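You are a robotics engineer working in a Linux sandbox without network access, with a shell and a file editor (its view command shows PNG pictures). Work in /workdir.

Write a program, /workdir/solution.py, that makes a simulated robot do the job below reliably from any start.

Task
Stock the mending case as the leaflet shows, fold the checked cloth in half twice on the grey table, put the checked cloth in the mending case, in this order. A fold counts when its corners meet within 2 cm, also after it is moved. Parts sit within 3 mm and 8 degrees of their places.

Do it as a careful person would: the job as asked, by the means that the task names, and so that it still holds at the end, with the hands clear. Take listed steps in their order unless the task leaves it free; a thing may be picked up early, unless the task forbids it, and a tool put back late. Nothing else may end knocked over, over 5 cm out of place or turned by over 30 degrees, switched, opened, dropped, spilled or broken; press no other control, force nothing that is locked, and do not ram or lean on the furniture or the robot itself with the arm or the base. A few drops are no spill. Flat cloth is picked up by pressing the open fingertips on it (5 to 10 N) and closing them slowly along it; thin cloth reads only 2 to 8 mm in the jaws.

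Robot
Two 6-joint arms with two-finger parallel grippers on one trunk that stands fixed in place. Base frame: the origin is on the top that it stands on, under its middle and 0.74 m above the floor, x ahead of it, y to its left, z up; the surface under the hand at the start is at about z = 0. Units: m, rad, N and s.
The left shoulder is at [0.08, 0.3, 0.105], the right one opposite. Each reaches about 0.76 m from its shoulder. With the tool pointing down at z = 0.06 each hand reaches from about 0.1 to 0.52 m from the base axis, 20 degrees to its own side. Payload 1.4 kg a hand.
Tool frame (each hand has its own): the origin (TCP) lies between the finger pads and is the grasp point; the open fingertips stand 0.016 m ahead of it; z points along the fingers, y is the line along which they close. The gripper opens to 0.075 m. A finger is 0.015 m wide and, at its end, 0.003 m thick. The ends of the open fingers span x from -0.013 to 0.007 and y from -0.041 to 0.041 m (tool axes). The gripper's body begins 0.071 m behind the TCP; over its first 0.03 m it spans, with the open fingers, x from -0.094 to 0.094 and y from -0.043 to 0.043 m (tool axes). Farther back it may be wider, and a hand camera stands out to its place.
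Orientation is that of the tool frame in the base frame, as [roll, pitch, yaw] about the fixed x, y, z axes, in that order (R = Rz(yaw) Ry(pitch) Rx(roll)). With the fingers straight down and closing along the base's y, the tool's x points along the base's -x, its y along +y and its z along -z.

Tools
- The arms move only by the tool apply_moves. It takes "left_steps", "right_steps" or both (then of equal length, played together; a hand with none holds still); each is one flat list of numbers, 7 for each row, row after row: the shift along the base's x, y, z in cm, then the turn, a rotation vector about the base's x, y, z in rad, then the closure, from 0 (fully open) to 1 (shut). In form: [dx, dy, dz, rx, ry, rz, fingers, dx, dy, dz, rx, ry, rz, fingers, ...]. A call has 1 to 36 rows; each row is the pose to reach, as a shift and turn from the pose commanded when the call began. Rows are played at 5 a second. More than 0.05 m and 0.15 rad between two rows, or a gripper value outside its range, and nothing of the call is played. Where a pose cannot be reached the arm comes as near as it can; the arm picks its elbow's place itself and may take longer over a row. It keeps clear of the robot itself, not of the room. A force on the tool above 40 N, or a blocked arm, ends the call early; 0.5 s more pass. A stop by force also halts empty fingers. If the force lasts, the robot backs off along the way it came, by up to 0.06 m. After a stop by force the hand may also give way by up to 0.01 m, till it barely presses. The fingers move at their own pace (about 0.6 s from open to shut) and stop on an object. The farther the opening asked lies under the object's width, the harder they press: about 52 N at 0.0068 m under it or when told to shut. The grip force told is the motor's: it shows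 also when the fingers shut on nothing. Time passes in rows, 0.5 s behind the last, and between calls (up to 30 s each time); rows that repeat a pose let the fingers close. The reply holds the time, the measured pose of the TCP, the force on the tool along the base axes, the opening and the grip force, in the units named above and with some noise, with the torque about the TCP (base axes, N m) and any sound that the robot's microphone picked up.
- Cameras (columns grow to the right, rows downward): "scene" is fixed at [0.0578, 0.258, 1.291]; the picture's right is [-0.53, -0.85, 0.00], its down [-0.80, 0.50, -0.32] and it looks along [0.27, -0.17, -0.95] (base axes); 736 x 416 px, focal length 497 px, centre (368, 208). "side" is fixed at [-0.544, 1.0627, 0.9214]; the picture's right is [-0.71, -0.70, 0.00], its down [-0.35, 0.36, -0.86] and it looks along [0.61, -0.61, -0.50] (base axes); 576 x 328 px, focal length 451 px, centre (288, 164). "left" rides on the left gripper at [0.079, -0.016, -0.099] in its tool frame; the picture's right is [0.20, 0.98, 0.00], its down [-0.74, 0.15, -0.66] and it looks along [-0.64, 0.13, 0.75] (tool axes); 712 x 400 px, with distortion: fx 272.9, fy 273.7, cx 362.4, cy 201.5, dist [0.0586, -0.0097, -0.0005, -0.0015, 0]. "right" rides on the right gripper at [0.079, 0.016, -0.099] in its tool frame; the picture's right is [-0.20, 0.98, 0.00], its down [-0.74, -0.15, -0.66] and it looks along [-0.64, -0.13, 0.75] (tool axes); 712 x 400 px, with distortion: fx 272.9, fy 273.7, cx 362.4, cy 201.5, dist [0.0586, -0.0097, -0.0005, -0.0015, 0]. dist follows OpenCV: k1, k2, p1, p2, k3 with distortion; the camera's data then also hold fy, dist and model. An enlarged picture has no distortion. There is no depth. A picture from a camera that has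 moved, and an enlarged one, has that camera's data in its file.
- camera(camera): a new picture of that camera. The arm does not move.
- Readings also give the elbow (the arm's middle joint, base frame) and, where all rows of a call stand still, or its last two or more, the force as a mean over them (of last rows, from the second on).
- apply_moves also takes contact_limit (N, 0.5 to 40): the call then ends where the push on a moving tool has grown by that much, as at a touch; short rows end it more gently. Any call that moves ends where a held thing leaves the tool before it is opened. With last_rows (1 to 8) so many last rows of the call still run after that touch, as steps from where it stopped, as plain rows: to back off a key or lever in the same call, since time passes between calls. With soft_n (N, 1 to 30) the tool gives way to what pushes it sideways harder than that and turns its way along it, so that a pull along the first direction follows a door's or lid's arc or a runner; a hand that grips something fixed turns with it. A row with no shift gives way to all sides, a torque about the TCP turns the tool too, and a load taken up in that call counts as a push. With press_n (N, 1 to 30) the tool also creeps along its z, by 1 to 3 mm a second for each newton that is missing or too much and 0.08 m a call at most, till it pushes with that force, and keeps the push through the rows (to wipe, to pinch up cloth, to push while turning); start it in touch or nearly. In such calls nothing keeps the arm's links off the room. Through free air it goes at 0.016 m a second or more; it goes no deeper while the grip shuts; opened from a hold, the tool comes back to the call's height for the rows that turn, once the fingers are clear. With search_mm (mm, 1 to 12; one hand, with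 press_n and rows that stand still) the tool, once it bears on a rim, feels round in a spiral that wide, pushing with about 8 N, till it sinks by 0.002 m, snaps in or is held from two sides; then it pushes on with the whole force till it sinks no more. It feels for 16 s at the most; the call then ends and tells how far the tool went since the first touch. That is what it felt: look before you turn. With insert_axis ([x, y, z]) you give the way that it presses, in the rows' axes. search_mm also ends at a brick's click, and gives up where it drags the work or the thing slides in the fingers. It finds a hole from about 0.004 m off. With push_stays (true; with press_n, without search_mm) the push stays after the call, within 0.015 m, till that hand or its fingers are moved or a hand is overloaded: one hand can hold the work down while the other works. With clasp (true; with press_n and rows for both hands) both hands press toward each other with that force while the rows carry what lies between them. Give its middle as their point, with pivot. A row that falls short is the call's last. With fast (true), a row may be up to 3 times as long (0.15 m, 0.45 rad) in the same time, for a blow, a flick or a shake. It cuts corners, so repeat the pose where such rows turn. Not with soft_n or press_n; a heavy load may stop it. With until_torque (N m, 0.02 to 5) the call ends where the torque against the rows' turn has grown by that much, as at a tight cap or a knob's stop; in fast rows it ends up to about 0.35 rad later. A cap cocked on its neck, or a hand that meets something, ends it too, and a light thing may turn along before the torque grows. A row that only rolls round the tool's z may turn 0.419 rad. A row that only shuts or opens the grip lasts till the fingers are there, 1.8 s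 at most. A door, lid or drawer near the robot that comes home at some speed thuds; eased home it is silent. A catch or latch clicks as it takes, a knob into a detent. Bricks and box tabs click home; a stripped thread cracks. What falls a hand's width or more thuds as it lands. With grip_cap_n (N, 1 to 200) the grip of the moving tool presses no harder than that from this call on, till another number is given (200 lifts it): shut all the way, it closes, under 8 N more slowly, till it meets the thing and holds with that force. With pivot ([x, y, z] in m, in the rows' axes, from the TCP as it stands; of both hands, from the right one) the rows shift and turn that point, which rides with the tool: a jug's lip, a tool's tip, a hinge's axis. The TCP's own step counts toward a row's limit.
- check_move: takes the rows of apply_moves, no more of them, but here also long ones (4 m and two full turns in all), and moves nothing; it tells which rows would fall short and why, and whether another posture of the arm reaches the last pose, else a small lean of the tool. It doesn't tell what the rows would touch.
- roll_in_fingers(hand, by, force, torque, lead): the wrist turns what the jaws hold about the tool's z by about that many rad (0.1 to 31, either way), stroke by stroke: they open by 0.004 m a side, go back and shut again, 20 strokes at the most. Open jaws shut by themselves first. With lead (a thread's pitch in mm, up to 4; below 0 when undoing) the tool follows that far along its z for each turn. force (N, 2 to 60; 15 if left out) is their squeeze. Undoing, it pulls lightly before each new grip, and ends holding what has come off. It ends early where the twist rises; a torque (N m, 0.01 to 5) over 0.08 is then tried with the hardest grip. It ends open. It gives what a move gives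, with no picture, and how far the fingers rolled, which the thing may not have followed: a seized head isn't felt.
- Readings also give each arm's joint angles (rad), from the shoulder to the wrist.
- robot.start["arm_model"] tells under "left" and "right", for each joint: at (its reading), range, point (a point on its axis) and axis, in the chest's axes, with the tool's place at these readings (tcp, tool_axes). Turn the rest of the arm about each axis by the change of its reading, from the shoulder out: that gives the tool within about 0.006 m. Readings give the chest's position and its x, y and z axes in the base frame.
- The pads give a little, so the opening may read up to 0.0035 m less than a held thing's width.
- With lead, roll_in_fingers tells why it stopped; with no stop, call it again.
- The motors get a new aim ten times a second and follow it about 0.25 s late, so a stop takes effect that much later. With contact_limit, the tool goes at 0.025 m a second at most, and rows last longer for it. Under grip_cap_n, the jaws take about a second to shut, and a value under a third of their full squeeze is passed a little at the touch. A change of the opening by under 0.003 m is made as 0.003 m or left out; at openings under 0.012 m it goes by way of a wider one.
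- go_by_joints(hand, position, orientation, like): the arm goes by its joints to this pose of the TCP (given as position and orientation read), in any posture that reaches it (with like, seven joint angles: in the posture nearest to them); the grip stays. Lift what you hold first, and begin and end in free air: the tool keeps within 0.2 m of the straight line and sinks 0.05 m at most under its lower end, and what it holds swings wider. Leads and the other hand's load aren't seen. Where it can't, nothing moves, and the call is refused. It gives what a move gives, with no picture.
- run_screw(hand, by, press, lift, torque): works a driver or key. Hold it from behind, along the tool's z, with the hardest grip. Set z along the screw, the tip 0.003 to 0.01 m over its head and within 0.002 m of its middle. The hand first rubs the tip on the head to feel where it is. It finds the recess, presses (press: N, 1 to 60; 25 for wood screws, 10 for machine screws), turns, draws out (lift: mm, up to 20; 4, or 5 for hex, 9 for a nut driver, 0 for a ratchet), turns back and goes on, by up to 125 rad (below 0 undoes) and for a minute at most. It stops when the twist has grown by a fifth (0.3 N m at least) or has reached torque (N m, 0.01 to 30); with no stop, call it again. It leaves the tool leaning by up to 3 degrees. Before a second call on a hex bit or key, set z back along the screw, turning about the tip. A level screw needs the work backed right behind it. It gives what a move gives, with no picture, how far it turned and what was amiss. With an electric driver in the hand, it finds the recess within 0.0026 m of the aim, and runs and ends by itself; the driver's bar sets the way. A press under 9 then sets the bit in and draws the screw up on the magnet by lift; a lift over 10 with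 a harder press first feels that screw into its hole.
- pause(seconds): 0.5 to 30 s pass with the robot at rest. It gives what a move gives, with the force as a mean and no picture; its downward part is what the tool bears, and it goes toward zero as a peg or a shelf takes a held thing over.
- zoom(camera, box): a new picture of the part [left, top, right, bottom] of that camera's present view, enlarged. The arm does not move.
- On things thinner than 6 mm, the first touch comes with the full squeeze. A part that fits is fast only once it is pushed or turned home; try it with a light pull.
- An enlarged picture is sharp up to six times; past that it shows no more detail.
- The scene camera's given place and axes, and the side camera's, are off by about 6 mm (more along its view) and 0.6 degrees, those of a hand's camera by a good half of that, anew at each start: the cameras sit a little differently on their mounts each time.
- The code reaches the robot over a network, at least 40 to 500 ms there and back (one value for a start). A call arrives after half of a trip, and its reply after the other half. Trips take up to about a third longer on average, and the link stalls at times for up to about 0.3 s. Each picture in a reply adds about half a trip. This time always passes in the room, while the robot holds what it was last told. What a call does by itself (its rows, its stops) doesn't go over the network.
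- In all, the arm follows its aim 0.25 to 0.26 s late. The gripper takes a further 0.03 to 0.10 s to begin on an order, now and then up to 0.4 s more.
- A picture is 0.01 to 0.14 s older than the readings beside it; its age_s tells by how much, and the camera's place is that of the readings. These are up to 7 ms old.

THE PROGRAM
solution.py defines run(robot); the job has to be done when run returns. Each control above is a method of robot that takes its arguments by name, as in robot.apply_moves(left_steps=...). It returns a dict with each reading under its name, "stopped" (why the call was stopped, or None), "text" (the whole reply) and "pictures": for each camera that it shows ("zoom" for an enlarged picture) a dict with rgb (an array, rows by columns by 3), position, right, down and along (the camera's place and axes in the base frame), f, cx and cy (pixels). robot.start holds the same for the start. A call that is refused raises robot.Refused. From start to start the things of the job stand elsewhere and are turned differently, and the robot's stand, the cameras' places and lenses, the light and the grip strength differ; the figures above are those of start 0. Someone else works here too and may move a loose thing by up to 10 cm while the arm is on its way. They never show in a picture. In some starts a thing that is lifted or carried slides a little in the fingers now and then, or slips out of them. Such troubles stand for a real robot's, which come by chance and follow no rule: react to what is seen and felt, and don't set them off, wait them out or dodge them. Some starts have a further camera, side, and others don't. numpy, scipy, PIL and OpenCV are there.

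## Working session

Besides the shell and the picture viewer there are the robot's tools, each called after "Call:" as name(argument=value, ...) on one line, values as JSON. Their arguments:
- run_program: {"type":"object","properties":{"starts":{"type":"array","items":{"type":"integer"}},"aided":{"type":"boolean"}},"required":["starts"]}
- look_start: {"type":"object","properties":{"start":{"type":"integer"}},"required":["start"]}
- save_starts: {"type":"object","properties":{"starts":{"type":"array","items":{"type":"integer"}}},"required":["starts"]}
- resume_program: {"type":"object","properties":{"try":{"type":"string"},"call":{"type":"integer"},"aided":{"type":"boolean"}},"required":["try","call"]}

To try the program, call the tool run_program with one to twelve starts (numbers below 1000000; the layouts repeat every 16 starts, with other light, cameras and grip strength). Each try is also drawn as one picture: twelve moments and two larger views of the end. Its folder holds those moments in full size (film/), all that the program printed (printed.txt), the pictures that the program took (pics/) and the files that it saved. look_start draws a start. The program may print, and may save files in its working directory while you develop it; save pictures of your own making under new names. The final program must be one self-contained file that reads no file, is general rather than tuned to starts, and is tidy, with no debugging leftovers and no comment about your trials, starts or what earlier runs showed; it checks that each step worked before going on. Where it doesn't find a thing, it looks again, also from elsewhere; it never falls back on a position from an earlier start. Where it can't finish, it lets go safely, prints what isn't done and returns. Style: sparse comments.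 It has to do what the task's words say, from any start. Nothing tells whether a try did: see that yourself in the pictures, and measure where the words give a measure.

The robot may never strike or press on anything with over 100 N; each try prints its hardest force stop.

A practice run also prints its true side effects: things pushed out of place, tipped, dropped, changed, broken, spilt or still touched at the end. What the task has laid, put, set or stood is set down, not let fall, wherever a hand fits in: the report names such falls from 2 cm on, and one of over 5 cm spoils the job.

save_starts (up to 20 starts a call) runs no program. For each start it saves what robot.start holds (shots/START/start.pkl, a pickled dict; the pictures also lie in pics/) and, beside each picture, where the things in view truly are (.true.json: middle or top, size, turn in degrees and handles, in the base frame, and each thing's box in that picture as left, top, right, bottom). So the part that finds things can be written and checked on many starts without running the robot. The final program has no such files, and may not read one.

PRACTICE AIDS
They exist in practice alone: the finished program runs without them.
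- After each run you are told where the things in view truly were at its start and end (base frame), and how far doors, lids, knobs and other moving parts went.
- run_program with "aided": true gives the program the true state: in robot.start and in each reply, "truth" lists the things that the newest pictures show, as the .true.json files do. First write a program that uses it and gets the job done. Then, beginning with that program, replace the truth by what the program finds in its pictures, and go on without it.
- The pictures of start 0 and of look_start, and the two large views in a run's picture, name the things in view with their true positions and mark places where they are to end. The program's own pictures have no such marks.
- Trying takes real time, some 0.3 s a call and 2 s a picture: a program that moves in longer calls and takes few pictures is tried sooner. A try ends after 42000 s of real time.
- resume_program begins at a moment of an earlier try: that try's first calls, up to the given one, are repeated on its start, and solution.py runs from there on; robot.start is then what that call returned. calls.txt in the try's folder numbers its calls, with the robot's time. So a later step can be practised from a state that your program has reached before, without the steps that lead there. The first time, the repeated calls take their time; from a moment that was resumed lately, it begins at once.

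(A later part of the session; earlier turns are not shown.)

```bash
cd /workdir && cat src/7_cloth.py && cat x/c13.py
```

```text
# -------------------------------------------------------- seeing the cloth

CLOTH, LAYER = .333, .00105


def cloth_evidence(views, points):
    """Above zero where the views show blue at the points, below zero where they show none."""
    points, evidence = points + 2 * LAYER * Z, 0
    for view in views:
        pixels, weight = view.project(points), view.eye[2] / ((points - view.eye) ** 2).sum(-1)
        evidence = evidence + weight * (lookup(view.blueness, pixels) - .2) * view.shows(pixels)
    return evidence


class Sheet:
    """The rectangle round the cloth, and the share of it that the cloth fills."""

    def __init__(self, frame, size, filled=1.):
        self.frame, self.size, self.filled = frame, np.array(size), filled
    def __repr__(self): return f'sheet {np.round(place(self.frame)[:2] * 1000)} {heading(self.frame[:3, 0]):.2f} {np.round(self.size * 1000)} {self.filled:.2f}'  #D

    def points(self, spare=0.):
        return apply(self.frame, grid(*[np.linspace(-half, half, 12) for half in self.size / 2 + spare], [0]))

    def edges(self):
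        """For each edge: a frame in its middle with x inward, and the cloth's length and width from there."""
        return [(self.frame @ pose(0 * Z, rot(i * PI / 2 * Z)) @ pose(-self.size[i % 2] / 2 * X), *np.roll(self.size, i))
                for i in range(4)]

    def arc(self, drift, turn):
        """Closely spaced motions that drift and turn the cloth evenly; the drift turns along with the cloth."""
        middle = place(self.frame)
        shares = np.pad(np.linspace(0, 1, int((norm(drift) + .11 * abs(turn)) / .011) + 2), 2, 'edge')
        chords = (shares * np.sinc(shares * turn / 2 / PI))[:, None] * (rot(np.outer(shares * turn / 2, Z)) @ drift)
        return pose(middle + chords, rot(np.outer(shares * turn, Z))) @ pose(-middle)

    def tows(self, drift, turn):
        """Spots by which to tow the cloth so that friction turns it as asked, each with the drift that fits it."""
        middle = place(self.frame)
        rests, spots = (self.points(spare) - middle for spare in (-.01, -.035))
        drifts = drift + grid(span(.24, .01), span(.24, .01), [0])
        drags = unit(drifts[:, None] + turn * np.cross(Z, rests))
        force, moment = drags.mean(1), np.cross(rests, drags)[..., 2:].mean(1)
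        off_line = abs(force @ np.cross(Z, spots).T - moment) / (norm(force)[:, None] + 1e-6)
        misfit = norm(drifts - drift)[:, None] + 5 * off_line + .2 * abs(unit(force) @ spots.T - .04)
        return zip(misfit.min(0), middle + spots, drifts[misfit.argmin(0)])


def find_sheet(views, room):
    step = .0015
    along_x, along_y = span(TABLE_HALF[0], step), span(TABLE_HALF[1], step)
    points = apply(room.table, grid(along_x, along_y, [0])).reshape(len(along_x), -1, 3)
    blue = (cloth_evidence(views, points) > 0).astype(np.uint8)
    blue[blue > 0] = body_distance(points[blue > 0] + .01 * Z) > .01
    blue = cv2.morphologyEx(blue, cv2.MORPH_OPEN, np.ones((3, 3)))
    blue = cv2.morphologyEx(blue, cv2.MORPH_CLOSE, cv2.getStructuringElement(cv2.MORPH_ELLIPSE, (31, 31)))
    _, labels, stats, _ = cv2.connectedComponentsWithStats(blue)
    areas = np.r_[0, stats[1:, cv2.CC_STAT_AREA]] * step ** 2
    if areas.max() < .004:
        return None
    middle, size, degrees = cv2.minAreaRect(points[labels == areas.argmax(), :2].astype(np.float32))
    return Sheet(planar(np.array([*middle, np.radians(degrees)])), size, areas.max() / np.prod(size))


def find_corner(views, guess, along, across, reach=.03):
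    """The corner near the guess from which the cloth extends along and across; None if there is none."""
    for outside, inside, step, turns in ((reach + .02, reach + .04, .002, span(.24, .06)), (.02, .06, .0007, span(.15, .025))):
        steps = np.arange(-outside, inside, step)
        fits = []
        for turn in turns:
            axes = np.array([along, across]) @ rot(turn * Z).T
            evidence = cloth_evidence(views, guess + grid(steps, steps) @ axes).reshape(len(steps), -1) * step ** 2
            sums = evidence[::-1, ::-1].cumsum(0).cumsum(1)[::-1, ::-1]
            offset = steps[[*np.unravel_index(sums.argmax(), sums.shape)]] - step / 2
            fits.append((sums.max() - evidence.clip(0).sum(), (evidence > 0).sum() * step ** 2, offset, axes))
        _, area, offset, (along, across) = max(fits, key=lambda fit: fit[0])
        if area < .0004 or offset.min() < .006 - outside:
            return None
        guess = guess + offset @ [along, across]
    return guess


# ----------------------------------------------------------------- folding

PINCH_FORCE, PIN_FORCE = 9, 3.5
T = dict(hang=.34, short=.022, along=-.002, land=(-.012, -.012), side=.002, depth=.028, stretch=0., step=.004, lateral=0., force=9, lead=.004, path=((.19, .045), (.12, .045), (.03, .032), (0, .014), (.046, .012), (.054, .012)))  #D


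def squeeze(rig, poses, opening):
    """Shut the fingers slowly while the hands take the poses given for each opening."""
    openings = np.r_[np.linspace(opening, .012, 10)[1:], np.zeros(8)]
    for _ in range(4):
        try:
            return rig.play({arm: ([posed(max(each, .01)) for each in openings], openings)
                             for arm, posed in poses.items()}, grip_cap_n=200)
        except Stopped as stop:
            # Cloth that gives way between the fingers is reported as a lost hold.
            if 'left the tool' not in str(stop):
                raise
            openings = openings[openings <= max(arm.gap for arm in poses)]


class Fold:
    """Both hands pinch up the far end of the cloth and bring it onto the other end."""

    def __init__(self, rig, sheet):
        self.rig, self.arms = rig, rig.arms
        edge, _, width = min(sheet.edges(), key=lambda each: each[0][0, 0])
        self.onward = edge[:3, 0]
        self.corners = {arm: place(edge) - width / 2 * self.inward(arm) for arm in self.arms}
        self.insets, self.splays = dict(zip(self.arms, self.INSETS)), dict(zip(self.arms, self.SPLAYS))

    def inward(self, arm):
        return np.cross(Z, self.onward) * (1 if arm is self.rig.left else -1)

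    def tool(self, arm, onward, height, tilt=0., opening=0.):
        """The pose with the rear fingertip at this place from the hand's corner; a tilt points the fingers back."""
        turn = rot(tilt * np.cross(Z, self.onward))
        matrix = turn @ hand_down(heading(self.inward(arm)), self.splays[arm])
        point = self.corners[arm] + self.insets[arm] * self.inward(arm) + onward * self.onward
        return at_tip(point + (height + .006 * abs(matrix[2, 0])) * Z + opening / 2 * turn @ self.onward, matrix)

    def go(self, *stops, arms=None, step=.012, opening=None):
        self.rig.carry({arm: [self.tool(arm, *stop) for stop in stops] for arm in arms or self.arms}, step, opening)

    def see_corners(self, arms, toward, reach=.03):
        overview = self.rig.look(np.vstack([corner + grid([-.1, .1], [-.1, .1], [0]) for corner in self.corners.values()]))
        for arm in arms:
            corner = find_corner([arm.look(), overview], self.corners[arm], toward * self.onward, self.inward(arm), reach)
            dev_corner(arm, corner)  #D
            if corner is None:
                raise Trouble('a corner of the cloth is not where it should be')
            self.corners[arm] = corner

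    def spacing(self):
        return norm(self.corners[self.rig.left] - self.corners[self.rig.right])

    def square_up(self, middle):
        spacing, self.onward = self.spacing() + T['stretch'], -X
        self.corners = {arm: middle - spacing / 2 * self.inward(arm) for arm in self.arms}

    def aim_at_other_end(self, toward):
        """Take the corners of the lying end as the goal, as far as the spacing of the held ones allows."""
        (left, right), spacing = self.arms, self.spacing()
        dev('guess', *self.corners.values())  #D
        self.see_corners(self.arms, toward, .05)
        dev('found', *self.corners.values()); dev_held(self.arms); dev_now(self.rig, 'aimed')  #D
        across = unit(self.corners[right] - self.corners[left])
        self.onward = np.cross(across, Z)
        if self.LAYERS == 1:
            self.corners[right] = self.corners[right] - ((self.spacing() - spacing) / 2 + T['along']) * across
        self.corners[left] = self.corners[right] - spacing * across
        self.within_reach(.75)

    def within_reach(self, most_splay):
        """Splay the hands as far as they need to reach their corners; returns whether that is enough."""
        for arm in self.arms:
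            while not arm.reaches(np.array([self.tool(arm, 0, height) for height in (0, .02)]), .08).all():
                self.splays[arm] += .04
                if self.splays[arm] > most_splay:
                    return False
        return True

    def take_up(self):
        arms = self.arms
        for arm in arms:
            arm.set_opening(.04)
            arm.travel(*arm.leaning([shifted(self.tool(arm, .05, .05), -.07 * (self.LAYERS - 1) * self.inward(arm))]))
        for attempt in range(4):
            self.pinch(arms, attempt)
            dev('GAP', *[arm.gap * 1000 for arm in self.arms])  #D
            arms = [arm for arm in self.arms if arm.gap < (.6 + .7 * self.LAYERS) * LAYER]
            if not arms:
                return
        raise Trouble('the fingers did not catch the cloth')

    def pinch(self, arms, attempt):
        """Gather the edge between one fingertip on the cloth and one beside it."""
        outside, tilt = .008 + .002 * attempt, -.01 - .02 * self.LAYERS
        opening = .029 + .003 * self.LAYERS + outside
        for arm in arms:
            arm.set_opening(opening)
        self.go((-outside, .04, tilt, opening), arms=arms)
        self.see_corners(arms, 1)
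        for arm in arms:
            arm.settle(self.tool(arm, -outside, .002 + .005 * self.LAYERS, tilt, opening))
        self.rig.play({arm: ([arm.pressing(self.tool(arm, -outside, 0, tilt, opening), PINCH_FORCE * share)
                              for share in (0, .3, .6, 1, 1)], None) for arm in arms})
        dev_now(self.rig, 'pressed')  #D
        squeeze(self.rig, {arm: lambda gap, arm=arm: arm.pressing(self.tool(arm, -outside, 0, tilt, gap), PINCH_FORCE)
                           for arm in arms}, opening)
        dev_now(self.rig, 'shut')  #D
        self.go((0, 0), (.004, .012), arms=arms, step=.006)

    def settle(self, *stop):
        for arm in self.arms:
            arm.settle(self.tool(arm, *stop), .008)

    def pin_and_open(self, onward, toward, opening):
        """Hold the cloth down with one finger while the other one opens, a little higher, onward or back."""
        openings = np.r_[0, 0, np.linspace(0, opening, 7)]
        forces = np.minimum(2 * np.arange(9), PIN_FORCE)
        self.rig.play({arm: ([arm.pressing(self.tool(arm, onward + min(toward, 0) * gap, 0, -.08 * toward, gap), force)
                              for gap, force in zip(openings, forces)], openings) for arm in self.arms})
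        self.rig.carry({arm: [shifted(arm.tool, height * Z) for height in (.006, .032)] for arm in self.arms}, .008)
        dev_now(self.rig, 'open')  #D

    def stroke(self, onward, toward, length):
        self.go(*[(onward, .032, -.08 * toward)] * 3, opening=0)
        self.go((onward, .003 * self.LAYERS, -.08 * toward), step=.008)
        self.pin_and_open(onward, toward, length)

    def leave(self):
        self.rig.carry({arm: [shifted(arm.goal, .02 * Z), shifted(arm.goal, .05 * Z - .06 * self.inward(arm))] for arm in self.arms})
        [arm.look() for arm in self.arms]  #D


class FirstFold(Fold):
    """The cloth is lifted and laid down turned over, so that the crease left by the pinch ends up lying flat."""
    LAYERS, INSETS, SPLAYS = 1, (.021, .021), (.15, .15)

    def make(self, beside):
        self.take_up()
        self.go((.02, .08, .1), (.02, .16, .4))
        self.square_up(beside + [.47, .19, 0])
        self.go((.01, .27, .8), (.01, T['hang'], 1.1), (.01, T['hang'], 1.1))
        dev_now(self.rig, 'hanging'); self.rig.look()  #D
        self.splays = dict(zip(self.arms, self.SPLAYS))
        self.go((.035, .31, 1), (.075, .28, .8), (.2, .16, .3))
        dev_now(self.rig, 'trailing')  #D
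        self.corners = {arm: corner + .045 * self.onward for arm, corner in self.corners.items()}
        self.go((.115, .12, .1), (.06, .06))
        short = T['short']
        self.aim_at_other_end(1)
        self.go(*[(short + .016, .03)] * 2)
        self.aim_at_other_end(1)
        self.go((short + .004, .012))
        self.settle(short, .007)
        dev_now(self.rig, 'down')  #D
        self.rig.play({arm: ([self.tool(arm, short - gap, .007, 0, gap) for gap in (0, .01, .02, .02)], [.005, .01, .02, .02])
                       for arm in self.arms})
        self.go((short - .015, .035, 0, .02), step=.008)
        dev_now(self.rig, 'open')  #D
        self.go(*[(short - .007, .035)] * 2, opening=0)
        self.settle(short - .007, .022)
        self.rig.play({arm: ([arm.pressing(self.tool(arm, short - .014 + height / 3, height), force) for height, force in
                              ((.016, 0), (.012, 1), (.008, 2), (.004, 3), (.002, 4), (.002, 4), (.002, 0), (.01, 0))], None) for arm in self.arms})
        dev_now(self.rig, 'flat')  #D
        self.leave()
        return Sheet(pose(np.mean([*self.corners.values()], 0) - CLOTH / 4 * X), [CLOTH / 2, CLOTH])


class SecondFold(Fold):
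    """The far end is turned over onto the near one. The right hand has the corners, the left one the first fold."""
    LAYERS, INSETS, SPLAYS = 2, (.03, .027), (.6, .55)

    def make(self, beside):
        self.take_up()
        self.go((.03, .08))
        self.square_up(beside + [.28, .16, 0])
        self.splays = dict(zip(self.arms, (.68, .44)))
        self.go((-.14, .17, .3), (-.18, .17, .5), (-.09, .12, .3), (-.06, .05, .3))
        before = dict(self.corners)
        self.see_corners([self.rig.right], -1, .05)
        dev_held(self.arms); dev('aim', (self.corners[self.rig.right] - before[self.rig.right]) * 1000)  #D
        turn = rot(-(self.corners[self.rig.right] - before[self.rig.right])[1] / CLOTH * Z)
        self.onward = turn @ self.onward
        self.corners = {arm: self.corners[self.rig.right] + turn @ (before[arm] - before[self.rig.right])
                        + land * self.onward + T['side'] * Y for arm, land in zip(self.arms, T['land'])}
        self.go((-.025, .04, .3), (-.004, .016, .35))
        self.settle(0, .01, .35)
        dev_now(self.rig, 'down')  #D
        self.stroke_open()
        self.leave()
        return Sheet(pose(np.mean([*self.corners.values()], 0) + (CLOTH / 4 - .02) * X), [CLOTH / 2, CLOTH / 2])

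    def stroke_open(self):
        """Let go of the pinched ridge, which now lies folded back, and stroke it flat."""
        gaps = np.array([.008, .016, .026, .036, .036])
        self.rig.play({arm: ([self.tool(arm, 0, .01, .35, gap) for gap in gaps], gaps) for arm in self.arms})
        dev_now(self.rig, 'wide'); [arm.look() for arm in self.arms]  #D
        self.go((0, .032, .1, .036), step=.006)
        dev_now(self.rig, 'open'); [arm.look() for arm in self.arms]  #D
        self.stroke(-.014, 1, .055)
        self.insets[self.rig.right] = .014
        self.stroke(-.02, 1, .055)


class Folder:
    """Folds the cloth and lays it in the case."""

    def __init__(self, rig):
        self.rig, self.room, self.sheet = rig, rig.room, None
        self.tray = self.room.case @ pose(TRAY_MIDDLE, rot(PI / 2 * Z))
        self.beside = max(self.tray[1, 3] + .15, .55 * self.tray[1, 3] + .08) * Y

    def survey(self):
        """See all of the cloth, with a hand camera too where the scene camera's sight is blocked."""
        rig = self.rig
        area = self.sheet.points(.04) if self.sheet else self.room.free_spots(.05)
        views = []
        for attempt in range(5):
            if attempt < 2:
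                for arm in rig.arms:
                    arm.stand_aside(area)
                views = [rig.look(area + .3 * (area - area.mean(0)))]
            else:
                views += self.look_closer(area[cloth_evidence(views, area) == 0] if self.sheet else area)
            self.sheet = find_sheet(views, self.room)
            area = self.sheet.points(.015) if self.sheet else self.room.free_spots(.05)
            if self.sheet and (cloth_evidence(views, area) == 0).mean() <= .02 * attempt:
                dev_cloth(self.sheet)  #D
                return self.sheet
        raise Trouble('the cloth was not found')

    def look_closer(self, points):
        for arm in sorted(self.rig.arms, key=lambda arm: norm(points.mean(0) - place(arm.root))):
            tools = arm.viewpoints(points.mean(0), (.24, .42), 1500, .025)
            tools = tools[tools[:, 2, 3] > .1]
            with suppress(Trouble):
                arm.go_to_any(tools[np.argsort(.01 * arm.effort(tools) - arm.sees(tools, points).mean(1))])
                return [arm.look()]
        return []

    def slides(self, goal, turn):
        """Fingertip spots, drift and turn of slides toward the goal, best first. An open cloth needs both hands."""
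        rig, sheet, middle = self.rig, self.sheet, place(self.sheet.frame)
        long = sheet.size > .75 * CLOTH
        across = Y if long.all() else sheet.frame[:3, long.argmax()] * np.sign(sheet.frame[1, long.argmax()])
        choices = []
        for part in (turn, .75 * turn, turn / 2, 0):
            drift, left_over = rot(-part / 2 * Z) @ (goal - middle) / np.sinc(part / 2 / PI), .12 * abs(turn - part)
            if long.any():
                choices += [(left_over + abs(ahead), dict(zip(rig.arms, middle + ahead * X + np.outer([.12, -.12], across))),
                             drift, part) for ahead in (0, -.03, .03)]
            if not long.all():
                choices += [(left_over + misfit + .01 * norm(spot - place(arm.root)), {arm: spot}, fitting, part)
                            for misfit, spot, fitting in sheet.tows(drift, part) for arm in rig.arms]
        return [choice[1:] for choice in sorted(choices, key=lambda choice: choice[0])]

    def plan_slides(self, goal, turn):
        """The cloth's motions and the hands' ways for the slides that there is room for."""
        def room_round(points):
            return np.minimum(self.room.distance(points), body_distance(points)).min()

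        def ways_for(arm, points, turns):
            for twist in (0, .5, -.5, 1, -1):
                yaws = heading(arm.outward(points.mean(0))) + turns - turns.mean() + twist
                way = np.array(arm.leaning(at_tip(points, hand_down(yaws))))
                if arm.clearance(shifted(way, .01 * Z), 0, alone=True).min() > .012:
                    yield way

        def apart(ways):
            joints = [backward(arm.root, way) for arm, way in zip(self.rig.arms, ways)]
            return min(self.rig.left.apart(*joints).min(), .03) if ways[1:] else .03

        area = self.sheet.points() + .005 * Z
        for spots, drift, part in self.slides(goal, turn):
            motions = self.sheet.arc(drift, part)
            tracks = {arm: apply(motions, [spot])[:, 0] for arm, spot in spots.items()}
            if any(abs(norm(flat(track - place(arm.root))) - .39).max() > .2 for arm, track in tracks.items()):
                continue
            if room_round(apply(motions, area)) < min(room_round(area) - .005, .005):
                continue
            ways = max(product(*(ways_for(arm, track, heading(motions[:, :3, 0])) for arm, track in tracks.items())),
                       key=apart, default=None)
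            if ways and apart(ways) > .01:
                yield motions, dict(zip(spots, ways))

    def slide(self, goal, turn):
        """Slide the cloth along an arc under the fingertips. Returns the turn that was made."""
        rig = self.rig
        for motions, ways in islice(self.plan_slides(goal, turn), 6):
            with suppress(Trouble):
                for arm in rig.arms:
                    if arm not in ways:
                        arm.stand_aside(apply(motions[::4], self.sheet.points(.05)).reshape(-1, 3))
                for arm, way in ways.items():
                    arm.set_opening(0)
                    arm.travel(arm.raised(way[0], .05))
                break
        else:
            raise Trouble('there is no room to slide the cloth')
        rig.carry({arm: [shifted(way[0], .01 * Z)] for arm, way in ways.items()})
        rig.play({arm: ([arm.pressing(tool, min(2 * row, 3)) for row, tool in enumerate(way)], None)
                  for arm, way in ways.items()})
        rig.carry({arm: [shifted(way[-1], .05 * Z)] for arm, way in ways.items()})
        self.sheet.frame = motions[-1] @ self.sheet.frame
        dev('slide', goal, turn, *[arm.side for arm in ways], *[tip(w[[0, -1]])[:, :2].round(2).ravel() for w in ways.values()], 'expect', self.sheet)  #D
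        return heading(motions[-1, :3, 0])

    def arrange(self, goal, side, facing, play=.016):
        """Bring the cloth to the goal, with the edge that now faces side facing the given way."""
        for attempt in range(5):
            side = -min(self.sheet.edges(), key=lambda each: each[0][:3, 0] @ side)[0][:3, 0]
            turn = np.arctan2(np.cross(side, facing)[2], side @ facing)
            if max(.13 * abs(turn), norm(place(self.sheet.frame) - goal)) < play + .004 * attempt:
                return
            side = rot(.8 * self.slide(goal, turn) * Z) @ side
            self.survey()
        raise Trouble('the cloth does not slide')

    def fold(self, kind):
        if kind is FirstFold:
            self.arrange(self.beside + [.3, .16, 0], X, X)
        else:
            self.arrange(self.beside + [.28, .125, 0], Y, X)
        fold = kind(self.rig, self.sheet)
        if not fold.within_reach(.75):
            raise Trouble('the cloth is out of reach')
        dev('splays', *fold.splays.values()); save_state(self, self.rig, f'ready{kind.LAYERS}')  #D
        self.sheet = fold.make(self.beside)
        self.survey()

    def stow(self):
        """Draw the folded cloth over the case's side wall by its closed edge."""
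        rig, arm, tray = self.rig, self.rig.right, self.tray
        rig.left.stand_aside(grid(np.linspace(.1, .55, 8), np.linspace(-.4, .2, 12), [0]))
        edge, length, width = max(self.sheet.edges(), key=lambda each: each[0][:3, 0] @ tray[:3, 0])
        opening, depth = T['depth'] + .015, T['depth']

        def tool(frame, inward, height, gap=.01):
            """The pose with the inner fingertip at this place and the outer one a cloth's thickness lower."""
            turn = rot(-T['step'] / (gap + .003) * Y)
            tools = frame @ at_tip([inward, T['lateral'], height] - gap / 2 * turn @ X, turn @ hand_down(-PI / 2, np.arange(0, .8, .02)))
            return tools[arm.reaches(tools, .08).argmax()]

        arm.set_opening(opening)
        arm.travel(tool(edge, depth, .05, opening))
        arm.settle(tool(edge, depth, .02, opening))
        arm.follow([arm.pressing(tool(edge, depth, height, opening), force)
                    for height, force in ((.014, 0), (.008, 0), (.004, 2), (.004, 5), (.004, T['force']), (.004, T['force']))])
        arm.look(); dev_cloth('beside'); dev('tip', apply(inverse(edge), tip(arm.tool)) * 1000)  #D
        squeeze(rig, {arm: lambda gap: arm.pressing(tool(edge, depth + min(.5 * (opening - gap), T['lead']), .004, gap), T['force'])}, opening)
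        arm.look(); dev_cloth('shut'); dev('GAP', arm.gap * 1000, apply(inverse(edge), tip(arm.tool)) * 1000)  #D
        for stop in [tool(edge, depth - .005, .04), *(tool(tray, inward + depth - length / 2, height) for inward, height in T['path'])]:
            rig.carry({arm: [stop]}); rig.call('camera', camera='scene'); dev_cloth('way')
        arm.look(); dev_cloth('laid'); dev('GAP', arm.gap * 1000)  #D
        arm.follow([shifted(arm.goal, [0, gap / 2, gap / 4]) for gap in (.012, .02, .03)], [.012, .02, .03])
        arm.withdraw()
        self.sheet = Sheet(tray, [length, width])

def run(robot):
  try:
    f,rig=resume(robot); T.update(now=1)
    f.sheet=SecondFold(rig,f.sheet).make(f.beside); f.survey(); save_state(f,rig,'fold2')
  except Exception as e: dev('CRASH',repr(e),[(x.name,x.lineno) for x in traceback.extract_tb(e.__traceback__)])
```

```bash
cd /workdir && python3 rb.py "063_start[294]*" ready2 x/c13.py
```

```text
2126 lines
063_start2:ready2:93 063_start29:ready2:93 063_start45:ready2:97 063_start9:ready2:91
```

Call:
resume_program(try="063_start2", call=93, aided=true)

```text
start 2: the program ran to its end; ended at 241 s after 55 calls; force stops 0; side effects: none; picture: runs/068_start2/film.png
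truly, at the start (base frame, m): cotton spool middle [0.306, -0.59, 0.017], turned 42.0 degrees; cotton spool middle [0.118, -0.582, 0.017], turned -128.0 degrees; cotton spool middle [0.396, -0.587, 0.017], turned -150.0 degrees; cotton spool middle [-0.015, -0.398, 0.017], turned 23.0 degrees; cotton spool middle [0.114, -0.524, 0.017], turned 66.0 degrees; pin pot middle [0.403, -0.642, 0.013], turned 72.0 degrees; thimble middle [0.24, -0.616, 0.011], turned 137.0 degrees; needle tube middle [0.537, -0.478, 0.031], turned -17.0 degrees; tape measure middle [0.127, -0.659, 0.008], turned 171.0 degrees; checked cloth middle [0.277, -0.04, 0.001], its own corners [[0.059, 0.07, 0.002], [0.166, -0.246, 0.001], [0.483, -0.146, 0.001], [0.377, 0.17, 0.001]], 100% lying open; grey table top [0.298, -0.17, 0.0], turned -90.0 degrees; mending case top [0.391, -0.392, 0.005], turned -90.0 degrees; mending case middle [0.348, -0.392, 0.017], turned -90.0 degrees; mending kit leaflet middle [0.613, -0.023, 0.143], turned -88.0 degrees
truly, at the end (base frame, m): cotton spool middle [0.306, -0.59, 0.017], turned 42.0 degrees; cotton spool middle [0.118, -0.582, 0.017], turned -128.0 degrees; cotton spool middle [0.396, -0.587, 0.017], turned -150.0 degrees; cotton spool middle [-0.015, -0.398, 0.017], turned 23.0 degrees; cotton spool middle [0.114, -0.524, 0.017], turned 66.0 degrees; pin pot middle [0.403, -0.642, 0.013], turned 72.0 degrees; thimble middle [0.24, -0.616, 0.011], turned 137.0 degrees; needle tube middle [0.537, -0.478, 0.031], turned -17.0 degrees; tape measure middle [0.127, -0.659, 0.008], turned 171.0 degrees; checked cloth middle [0.341, 0.013, 0.005], its own corners [[0.275, -0.075, 0.013], [0.279, -0.077, 0.001], [0.277, -0.077, 0.003], [0.265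, -0.069, 0.008]], 26% lying open; grey table top [0.298, -0.17, 0.0], turned -90.0 degrees; mending case top [0.391, -0.392, 0.005], turned -90.0 degrees; mending case middle [0.348, -0.392, 0.017], turned -90.0 degrees; mending kit leaflet middle [0.613, -0.023, 0.143], turned -88.0 degrees
```

Call:
resume_program(try="063_start29", call=93, aided=true)

```text
start 29: the program ran to its end; ended at 249 s after 55 calls; force stops 0; side effects: none; picture: runs/069_start29/film.png
truly, at the start (base frame, m): cotton spool middle [0.056, -0.473, 0.017], turned -27.0 degrees; cotton spool middle [0.288, -0.62, 0.017], turned 107.0 degrees; cotton spool middle [0.468, -0.498, 0.017], turned 150.0 degrees; cotton spool middle [0.14, -0.47, 0.017], turned 128.0 degrees; cotton spool middle [0.198, -0.545, 0.017], turned -156.0 degrees; pin pot middle [0.396, -0.567, 0.013], turned 113.0 degrees; thimble middle [0.585, -0.343, 0.011], turned 150.0 degrees; needle tube middle [0.487, -0.581, 0.031], turned -117.0 degrees; tape measure middle [0.256, -0.475, 0.008], turned 70.0 degrees; checked cloth middle [0.334, 0.066, 0.001], its own corners [[0.168, 0.244, 0.002], [0.159, -0.089, 0.001], [0.491, -0.105, 0.001], [0.5, 0.229, 0.001]], 100% lying open; grey table top [0.298, -0.07, 0.0], turned -90.0 degrees; mending case top [0.391, -0.292, 0.005], turned -90.0 degrees; mending kit leaflet middle [0.613, 0.055, 0.143], turned -87.0 degrees
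truly, at the end (base frame, m): cotton spool middle [0.056, -0.473, 0.017], turned -27.0 degrees; cotton spool middle [0.288, -0.62, 0.017], turned 107.0 degrees; cotton spool middle [0.468, -0.498, 0.017], turned 150.0 degrees; cotton spool middle [0.14, -0.47, 0.017], turned 128.0 degrees; cotton spool middle [0.198, -0.545, 0.017], turned -156.0 degrees; pin pot middle [0.396, -0.567, 0.013], turned 113.0 degrees; thimble middle [0.585, -0.343, 0.011], turned 150.0 degrees; needle tube middle [0.487, -0.581, 0.031], turned -117.0 degrees; tape measure middle [0.256, -0.475, 0.008], turned 70.0 degrees; checked cloth middle [0.338, 0.072, 0.005], its own corners [[0.272, -0.021, 0.013], [0.278, -0.017, 0.001], [0.275, -0.017, 0.002], [0.265, -0.015, 0.005]], 27% lying open; grey table top [0.298, -0.07, 0.0], turned -90.0 degrees; mending case top [0.391, -0.292, 0.005], turned -90.0 degrees; mending case middle [0.348, -0.292, 0.017], turned -90.0 degrees; mending kit leaflet middle [0.613, 0.055, 0.143], turned -87.0 degrees
```

```bash
cd /workdir && ./ln 2
```

```text
== 068_start2
corner l pinch
corner r pinch 0:-2,-4,1 3:-9,7,3
now pressed 460,-67,1 129,-91,2 130,-79,6 452,-59,3 | 423,71,1 446,-39,5
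now shut 448,-63,2 143,-85,2 142,-76,5 449,-57,17 | 426,72,1 445,-40,5
GAP 3.4 2.8
corner r make 1:-3,-3,2 2:-4,5,5
held r0:26,1,7 r3:7,2,-10 gaps 3.4 2.8
aim [-7.3 -8.3 0. ]
now down 290,-46,15 270,-54,1 269,-51,3 279,-38,36 | 281,82,14 288,-18,17
now wide 276,-47,23 258,-52,1 256,-53,2 254,-43,26 | 270,79,12 277,-18,15
now open 264,-48,20 252,-54,1 250,-54,3 239,-45,8 | 263,82,34 264,-22,33
now open 266,-50,14 269,-53,1 267,-53,3 255,-45,7 | 278,83,31 283,-23,34
now open 282,-52,13 286,-54,1 284,-54,3 272,-46,8 | 281,84,31 290,-35,36
sheet [346. 37.] 0.16 [169. 170.] 0.93 | @274,-74 3:-10,6,-5 2:2,-2,-10 1:4,-2,-12 | max 17 0.028 0.26
STATE fold2
== 069_start29
corner l pinch
corner r pinch 0:2,-2,1 3:-7,7,3
now pressed 458,-27,1 125,-40,1 126,-26,3 450,-22,3 | 426,111,-1 441,-1,3
now shut 445,-26,1 146,-37,1 144,-29,2 443,-20,29 | 431,112,-1 442,-1,3
GAP 3.5 3.2
corner r make 1:0,-0,1 2:-2,8,2
held r0:25,-2,6 r3:6,0,-14 gaps 3.4 3.2
aim [-8.4 -11.4 0. ]
now down 286,-6,13 268,-8,1 265,-2,2 274,3,37 | 279,126,12 283,22,13
now wide 274,-5,23 256,-4,1 252,-4,2 251,-0,25 | 268,123,12 273,27,13
now open 260,-7,20 251,-7,1 248,-6,2 238,-3,6 | 260,127,33 264,21,33
now open 260,-9,14 266,-7,1 263,-7,2 253,-5,5 | 273,127,31 280,22,33
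now open 274,-11,13 280,-7,1 277,-7,2 267,-5,5 | 277,128,32 286,9,32
sheet [340. 83.] 0.15 [168. 173.] 0.93 | @272,-18 3:-7,6,-8 2:3,4,-11 1:6,4,-12 | max 14 0.025 0.27
STATE fold2
```

```bash
cd /workdir && python3 wv.py "06[89]_*" 2 712 "cam=='right' and who in ('stroke_open','leave')"
```

```text
pictures 13 views 12
pictures 13 views 12
6
```

View /workdir/v/a.png

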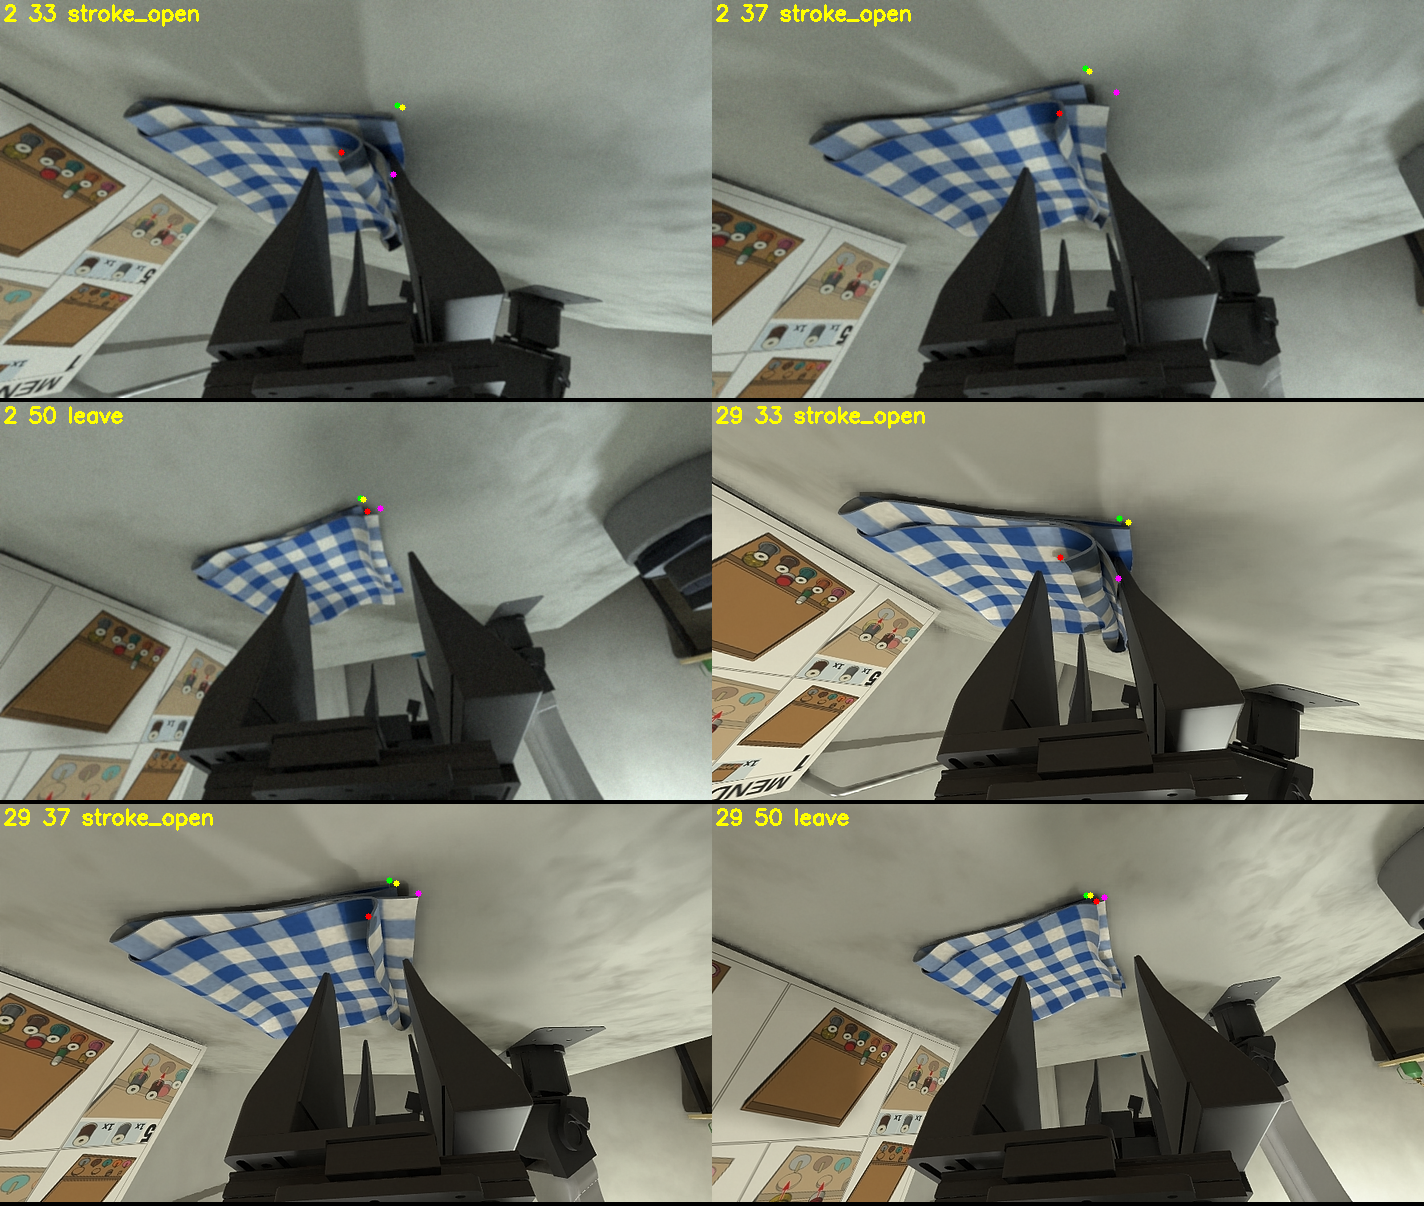

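```bash
cd /workdir && sed -i 's/land=(-.012, -.012)/land=(-.016, -.016)/' src/7_cloth.py && grep -n "land \* self" src/7_cloth.py && python3 rb.py "063_start[294]*" ready2 x/c13.py
```

```text
271:                        + land * self.onward + T['side'] * Y for arm, land in zip(self.arms, T['land'])}
2126 lines
063_start2:ready2:93 063_start29:ready2:93 063_start45:ready2:97 063_start9:ready2:91
```

Call:
resume_program(try="063_start45", call=97, aided=true)

```text
start 45: the program ran to its end; ended at 254 s after 55 calls; force stops 0; side effects: none; picture: runs/070_start45/film.png
truly, at the start (base frame, m): cotton spool middle [0.056, -0.473, 0.017], turned -27.0 degrees; cotton spool middle [0.288, -0.62, 0.017], turned 107.0 degrees; cotton spool middle [0.468, -0.498, 0.017], turned 150.0 degrees; cotton spool middle [0.14, -0.47, 0.017], turned 128.0 degrees; cotton spool middle [0.198, -0.545, 0.017], turned -156.0 degrees; pin pot middle [0.396, -0.567, 0.013], turned 113.0 degrees; thimble middle [0.585, -0.343, 0.011], turned 150.0 degrees; needle tube middle [0.487, -0.581, 0.031], turned -117.0 degrees; tape measure middle [0.256, -0.475, 0.008], turned 70.0 degrees; checked cloth middle [0.334, 0.066, 0.001], its own corners [[0.168, 0.244, 0.002], [0.159, -0.089, 0.001], [0.491, -0.105, 0.001], [0.5, 0.229, 0.001]], 100% lying open; grey table top [0.298, -0.07, 0.0], turned -90.0 degrees; mending case top [0.391, -0.292, 0.005], turned -90.0 degrees; mending kit leaflet middle [0.613, 0.055, 0.143], turned -87.0 degrees
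truly, at the end (base frame, m): cotton spool middle [0.056, -0.473, 0.017], turned -27.0 degrees; cotton spool middle [0.288, -0.62, 0.017], turned 107.0 degrees; cotton spool middle [0.468, -0.498, 0.017], turned 150.0 degrees; pin pot middle [0.396, -0.567, 0.013], turned 113.0 degrees; thimble middle [0.585, -0.343, 0.011], turned 150.0 degrees; needle tube middle [0.487, -0.581, 0.031], turned -117.0 degrees; tape measure middle [0.256, -0.475, 0.008], turned 70.0 degrees; checked cloth middle [0.343, 0.085, 0.005], its own corners [[0.27, -0.004, 0.013], [0.279, -0.001, 0.001], [0.276, -0.002, 0.003], [0.265, 0.003, 0.006]], 27% lying open; grey table top [0.298, -0.07, 0.0], turned -90.0 degrees; mending case top [0.391, -0.292, 0.005], turned -90.0 degrees; mending case middle [0.348, -0.292, 0.017], turned -90.0 degrees; mending kit leaflet middle [0.613, 0.055, 0.143], turned -87.0 degrees
```

Call:
resume_program(try="063_start9", call=91, aided=true)

```text
start 9: the program ran to its end; ended at 275 s after 55 calls; force stops 0; side effects: none; picture: runs/071_start9/film.png
truly, at the start (base frame, m): cotton spool middle [0.367, -0.557, 0.017], turned -92.0 degrees; cotton spool middle [0.422, -0.606, 0.017], turned 103.0 degrees; cotton spool middle [0.454, -0.67, 0.017], turned 170.0 degrees; cotton spool middle [0.14, -0.508, 0.017], turned 2.0 degrees; cotton spool middle [0.188, -0.489, 0.017], turned 12.0 degrees; pin pot middle [0.661, -0.443, 0.013], turned 84.0 degrees; thimble middle [0.395, -0.515, 0.011], turned 91.0 degrees; needle tube middle [0.45, -0.559, 0.031], turned -173.0 degrees; tape measure middle [0.298, -0.525, 0.008], turned -175.0 degrees; checked cloth middle [0.336, 0.042, 0.001], its own corners [[0.105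, 0.118, 0.002], [0.256, -0.179, 0.001], [0.555, -0.034, 0.001], [0.404, 0.264, 0.001]], 100% lying open; grey table top [0.348, -0.12, 0.0], turned -90.0 degrees; mending case top [0.441, -0.342, 0.005], turned -90.0 degrees; mending kit leaflet middle [0.66, 0.069, 0.143], turned -92.0 degrees; mending case middle [0.398, -0.342, 0.017], turned -90.0 degrees
truly, at the end (base frame, m): cotton spool middle [0.367, -0.557, 0.017], turned -92.0 degrees; cotton spool middle [0.422, -0.606, 0.017], turned 103.0 degrees; cotton spool middle [0.454, -0.67, 0.017], turned 170.0 degrees; cotton spool middle [0.14, -0.508, 0.017], turned 2.0 degrees; cotton spool middle [0.188, -0.489, 0.017], turned 12.0 degrees; pin pot middle [0.661, -0.443, 0.013], turned 84.0 degrees; thimble middle [0.395, -0.515, 0.011], turned 91.0 degrees; needle tube middle [0.45, -0.559, 0.031], turned -173.0 degrees; tape measure middle [0.298, -0.525, 0.008], turned -175.0 degrees; checked cloth middle [0.346, 0.045, 0.004], its own corners [[0.276, -0.042, 0.012], [0.271, -0.038, 0.001], [0.265, -0.027, 0.002], [0.269, -0.033, 0.005]], 27% lying open; grey table top [0.348, -0.12, 0.0], turned -90.0 degrees; mending case top [0.441, -0.342, 0.005], turned -90.0 degrees; mending case middle [0.398, -0.342, 0.017], turned -90.0 degrees; mending kit leaflet middle [0.66, 0.069, 0.143], turned -92.0 degrees
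```

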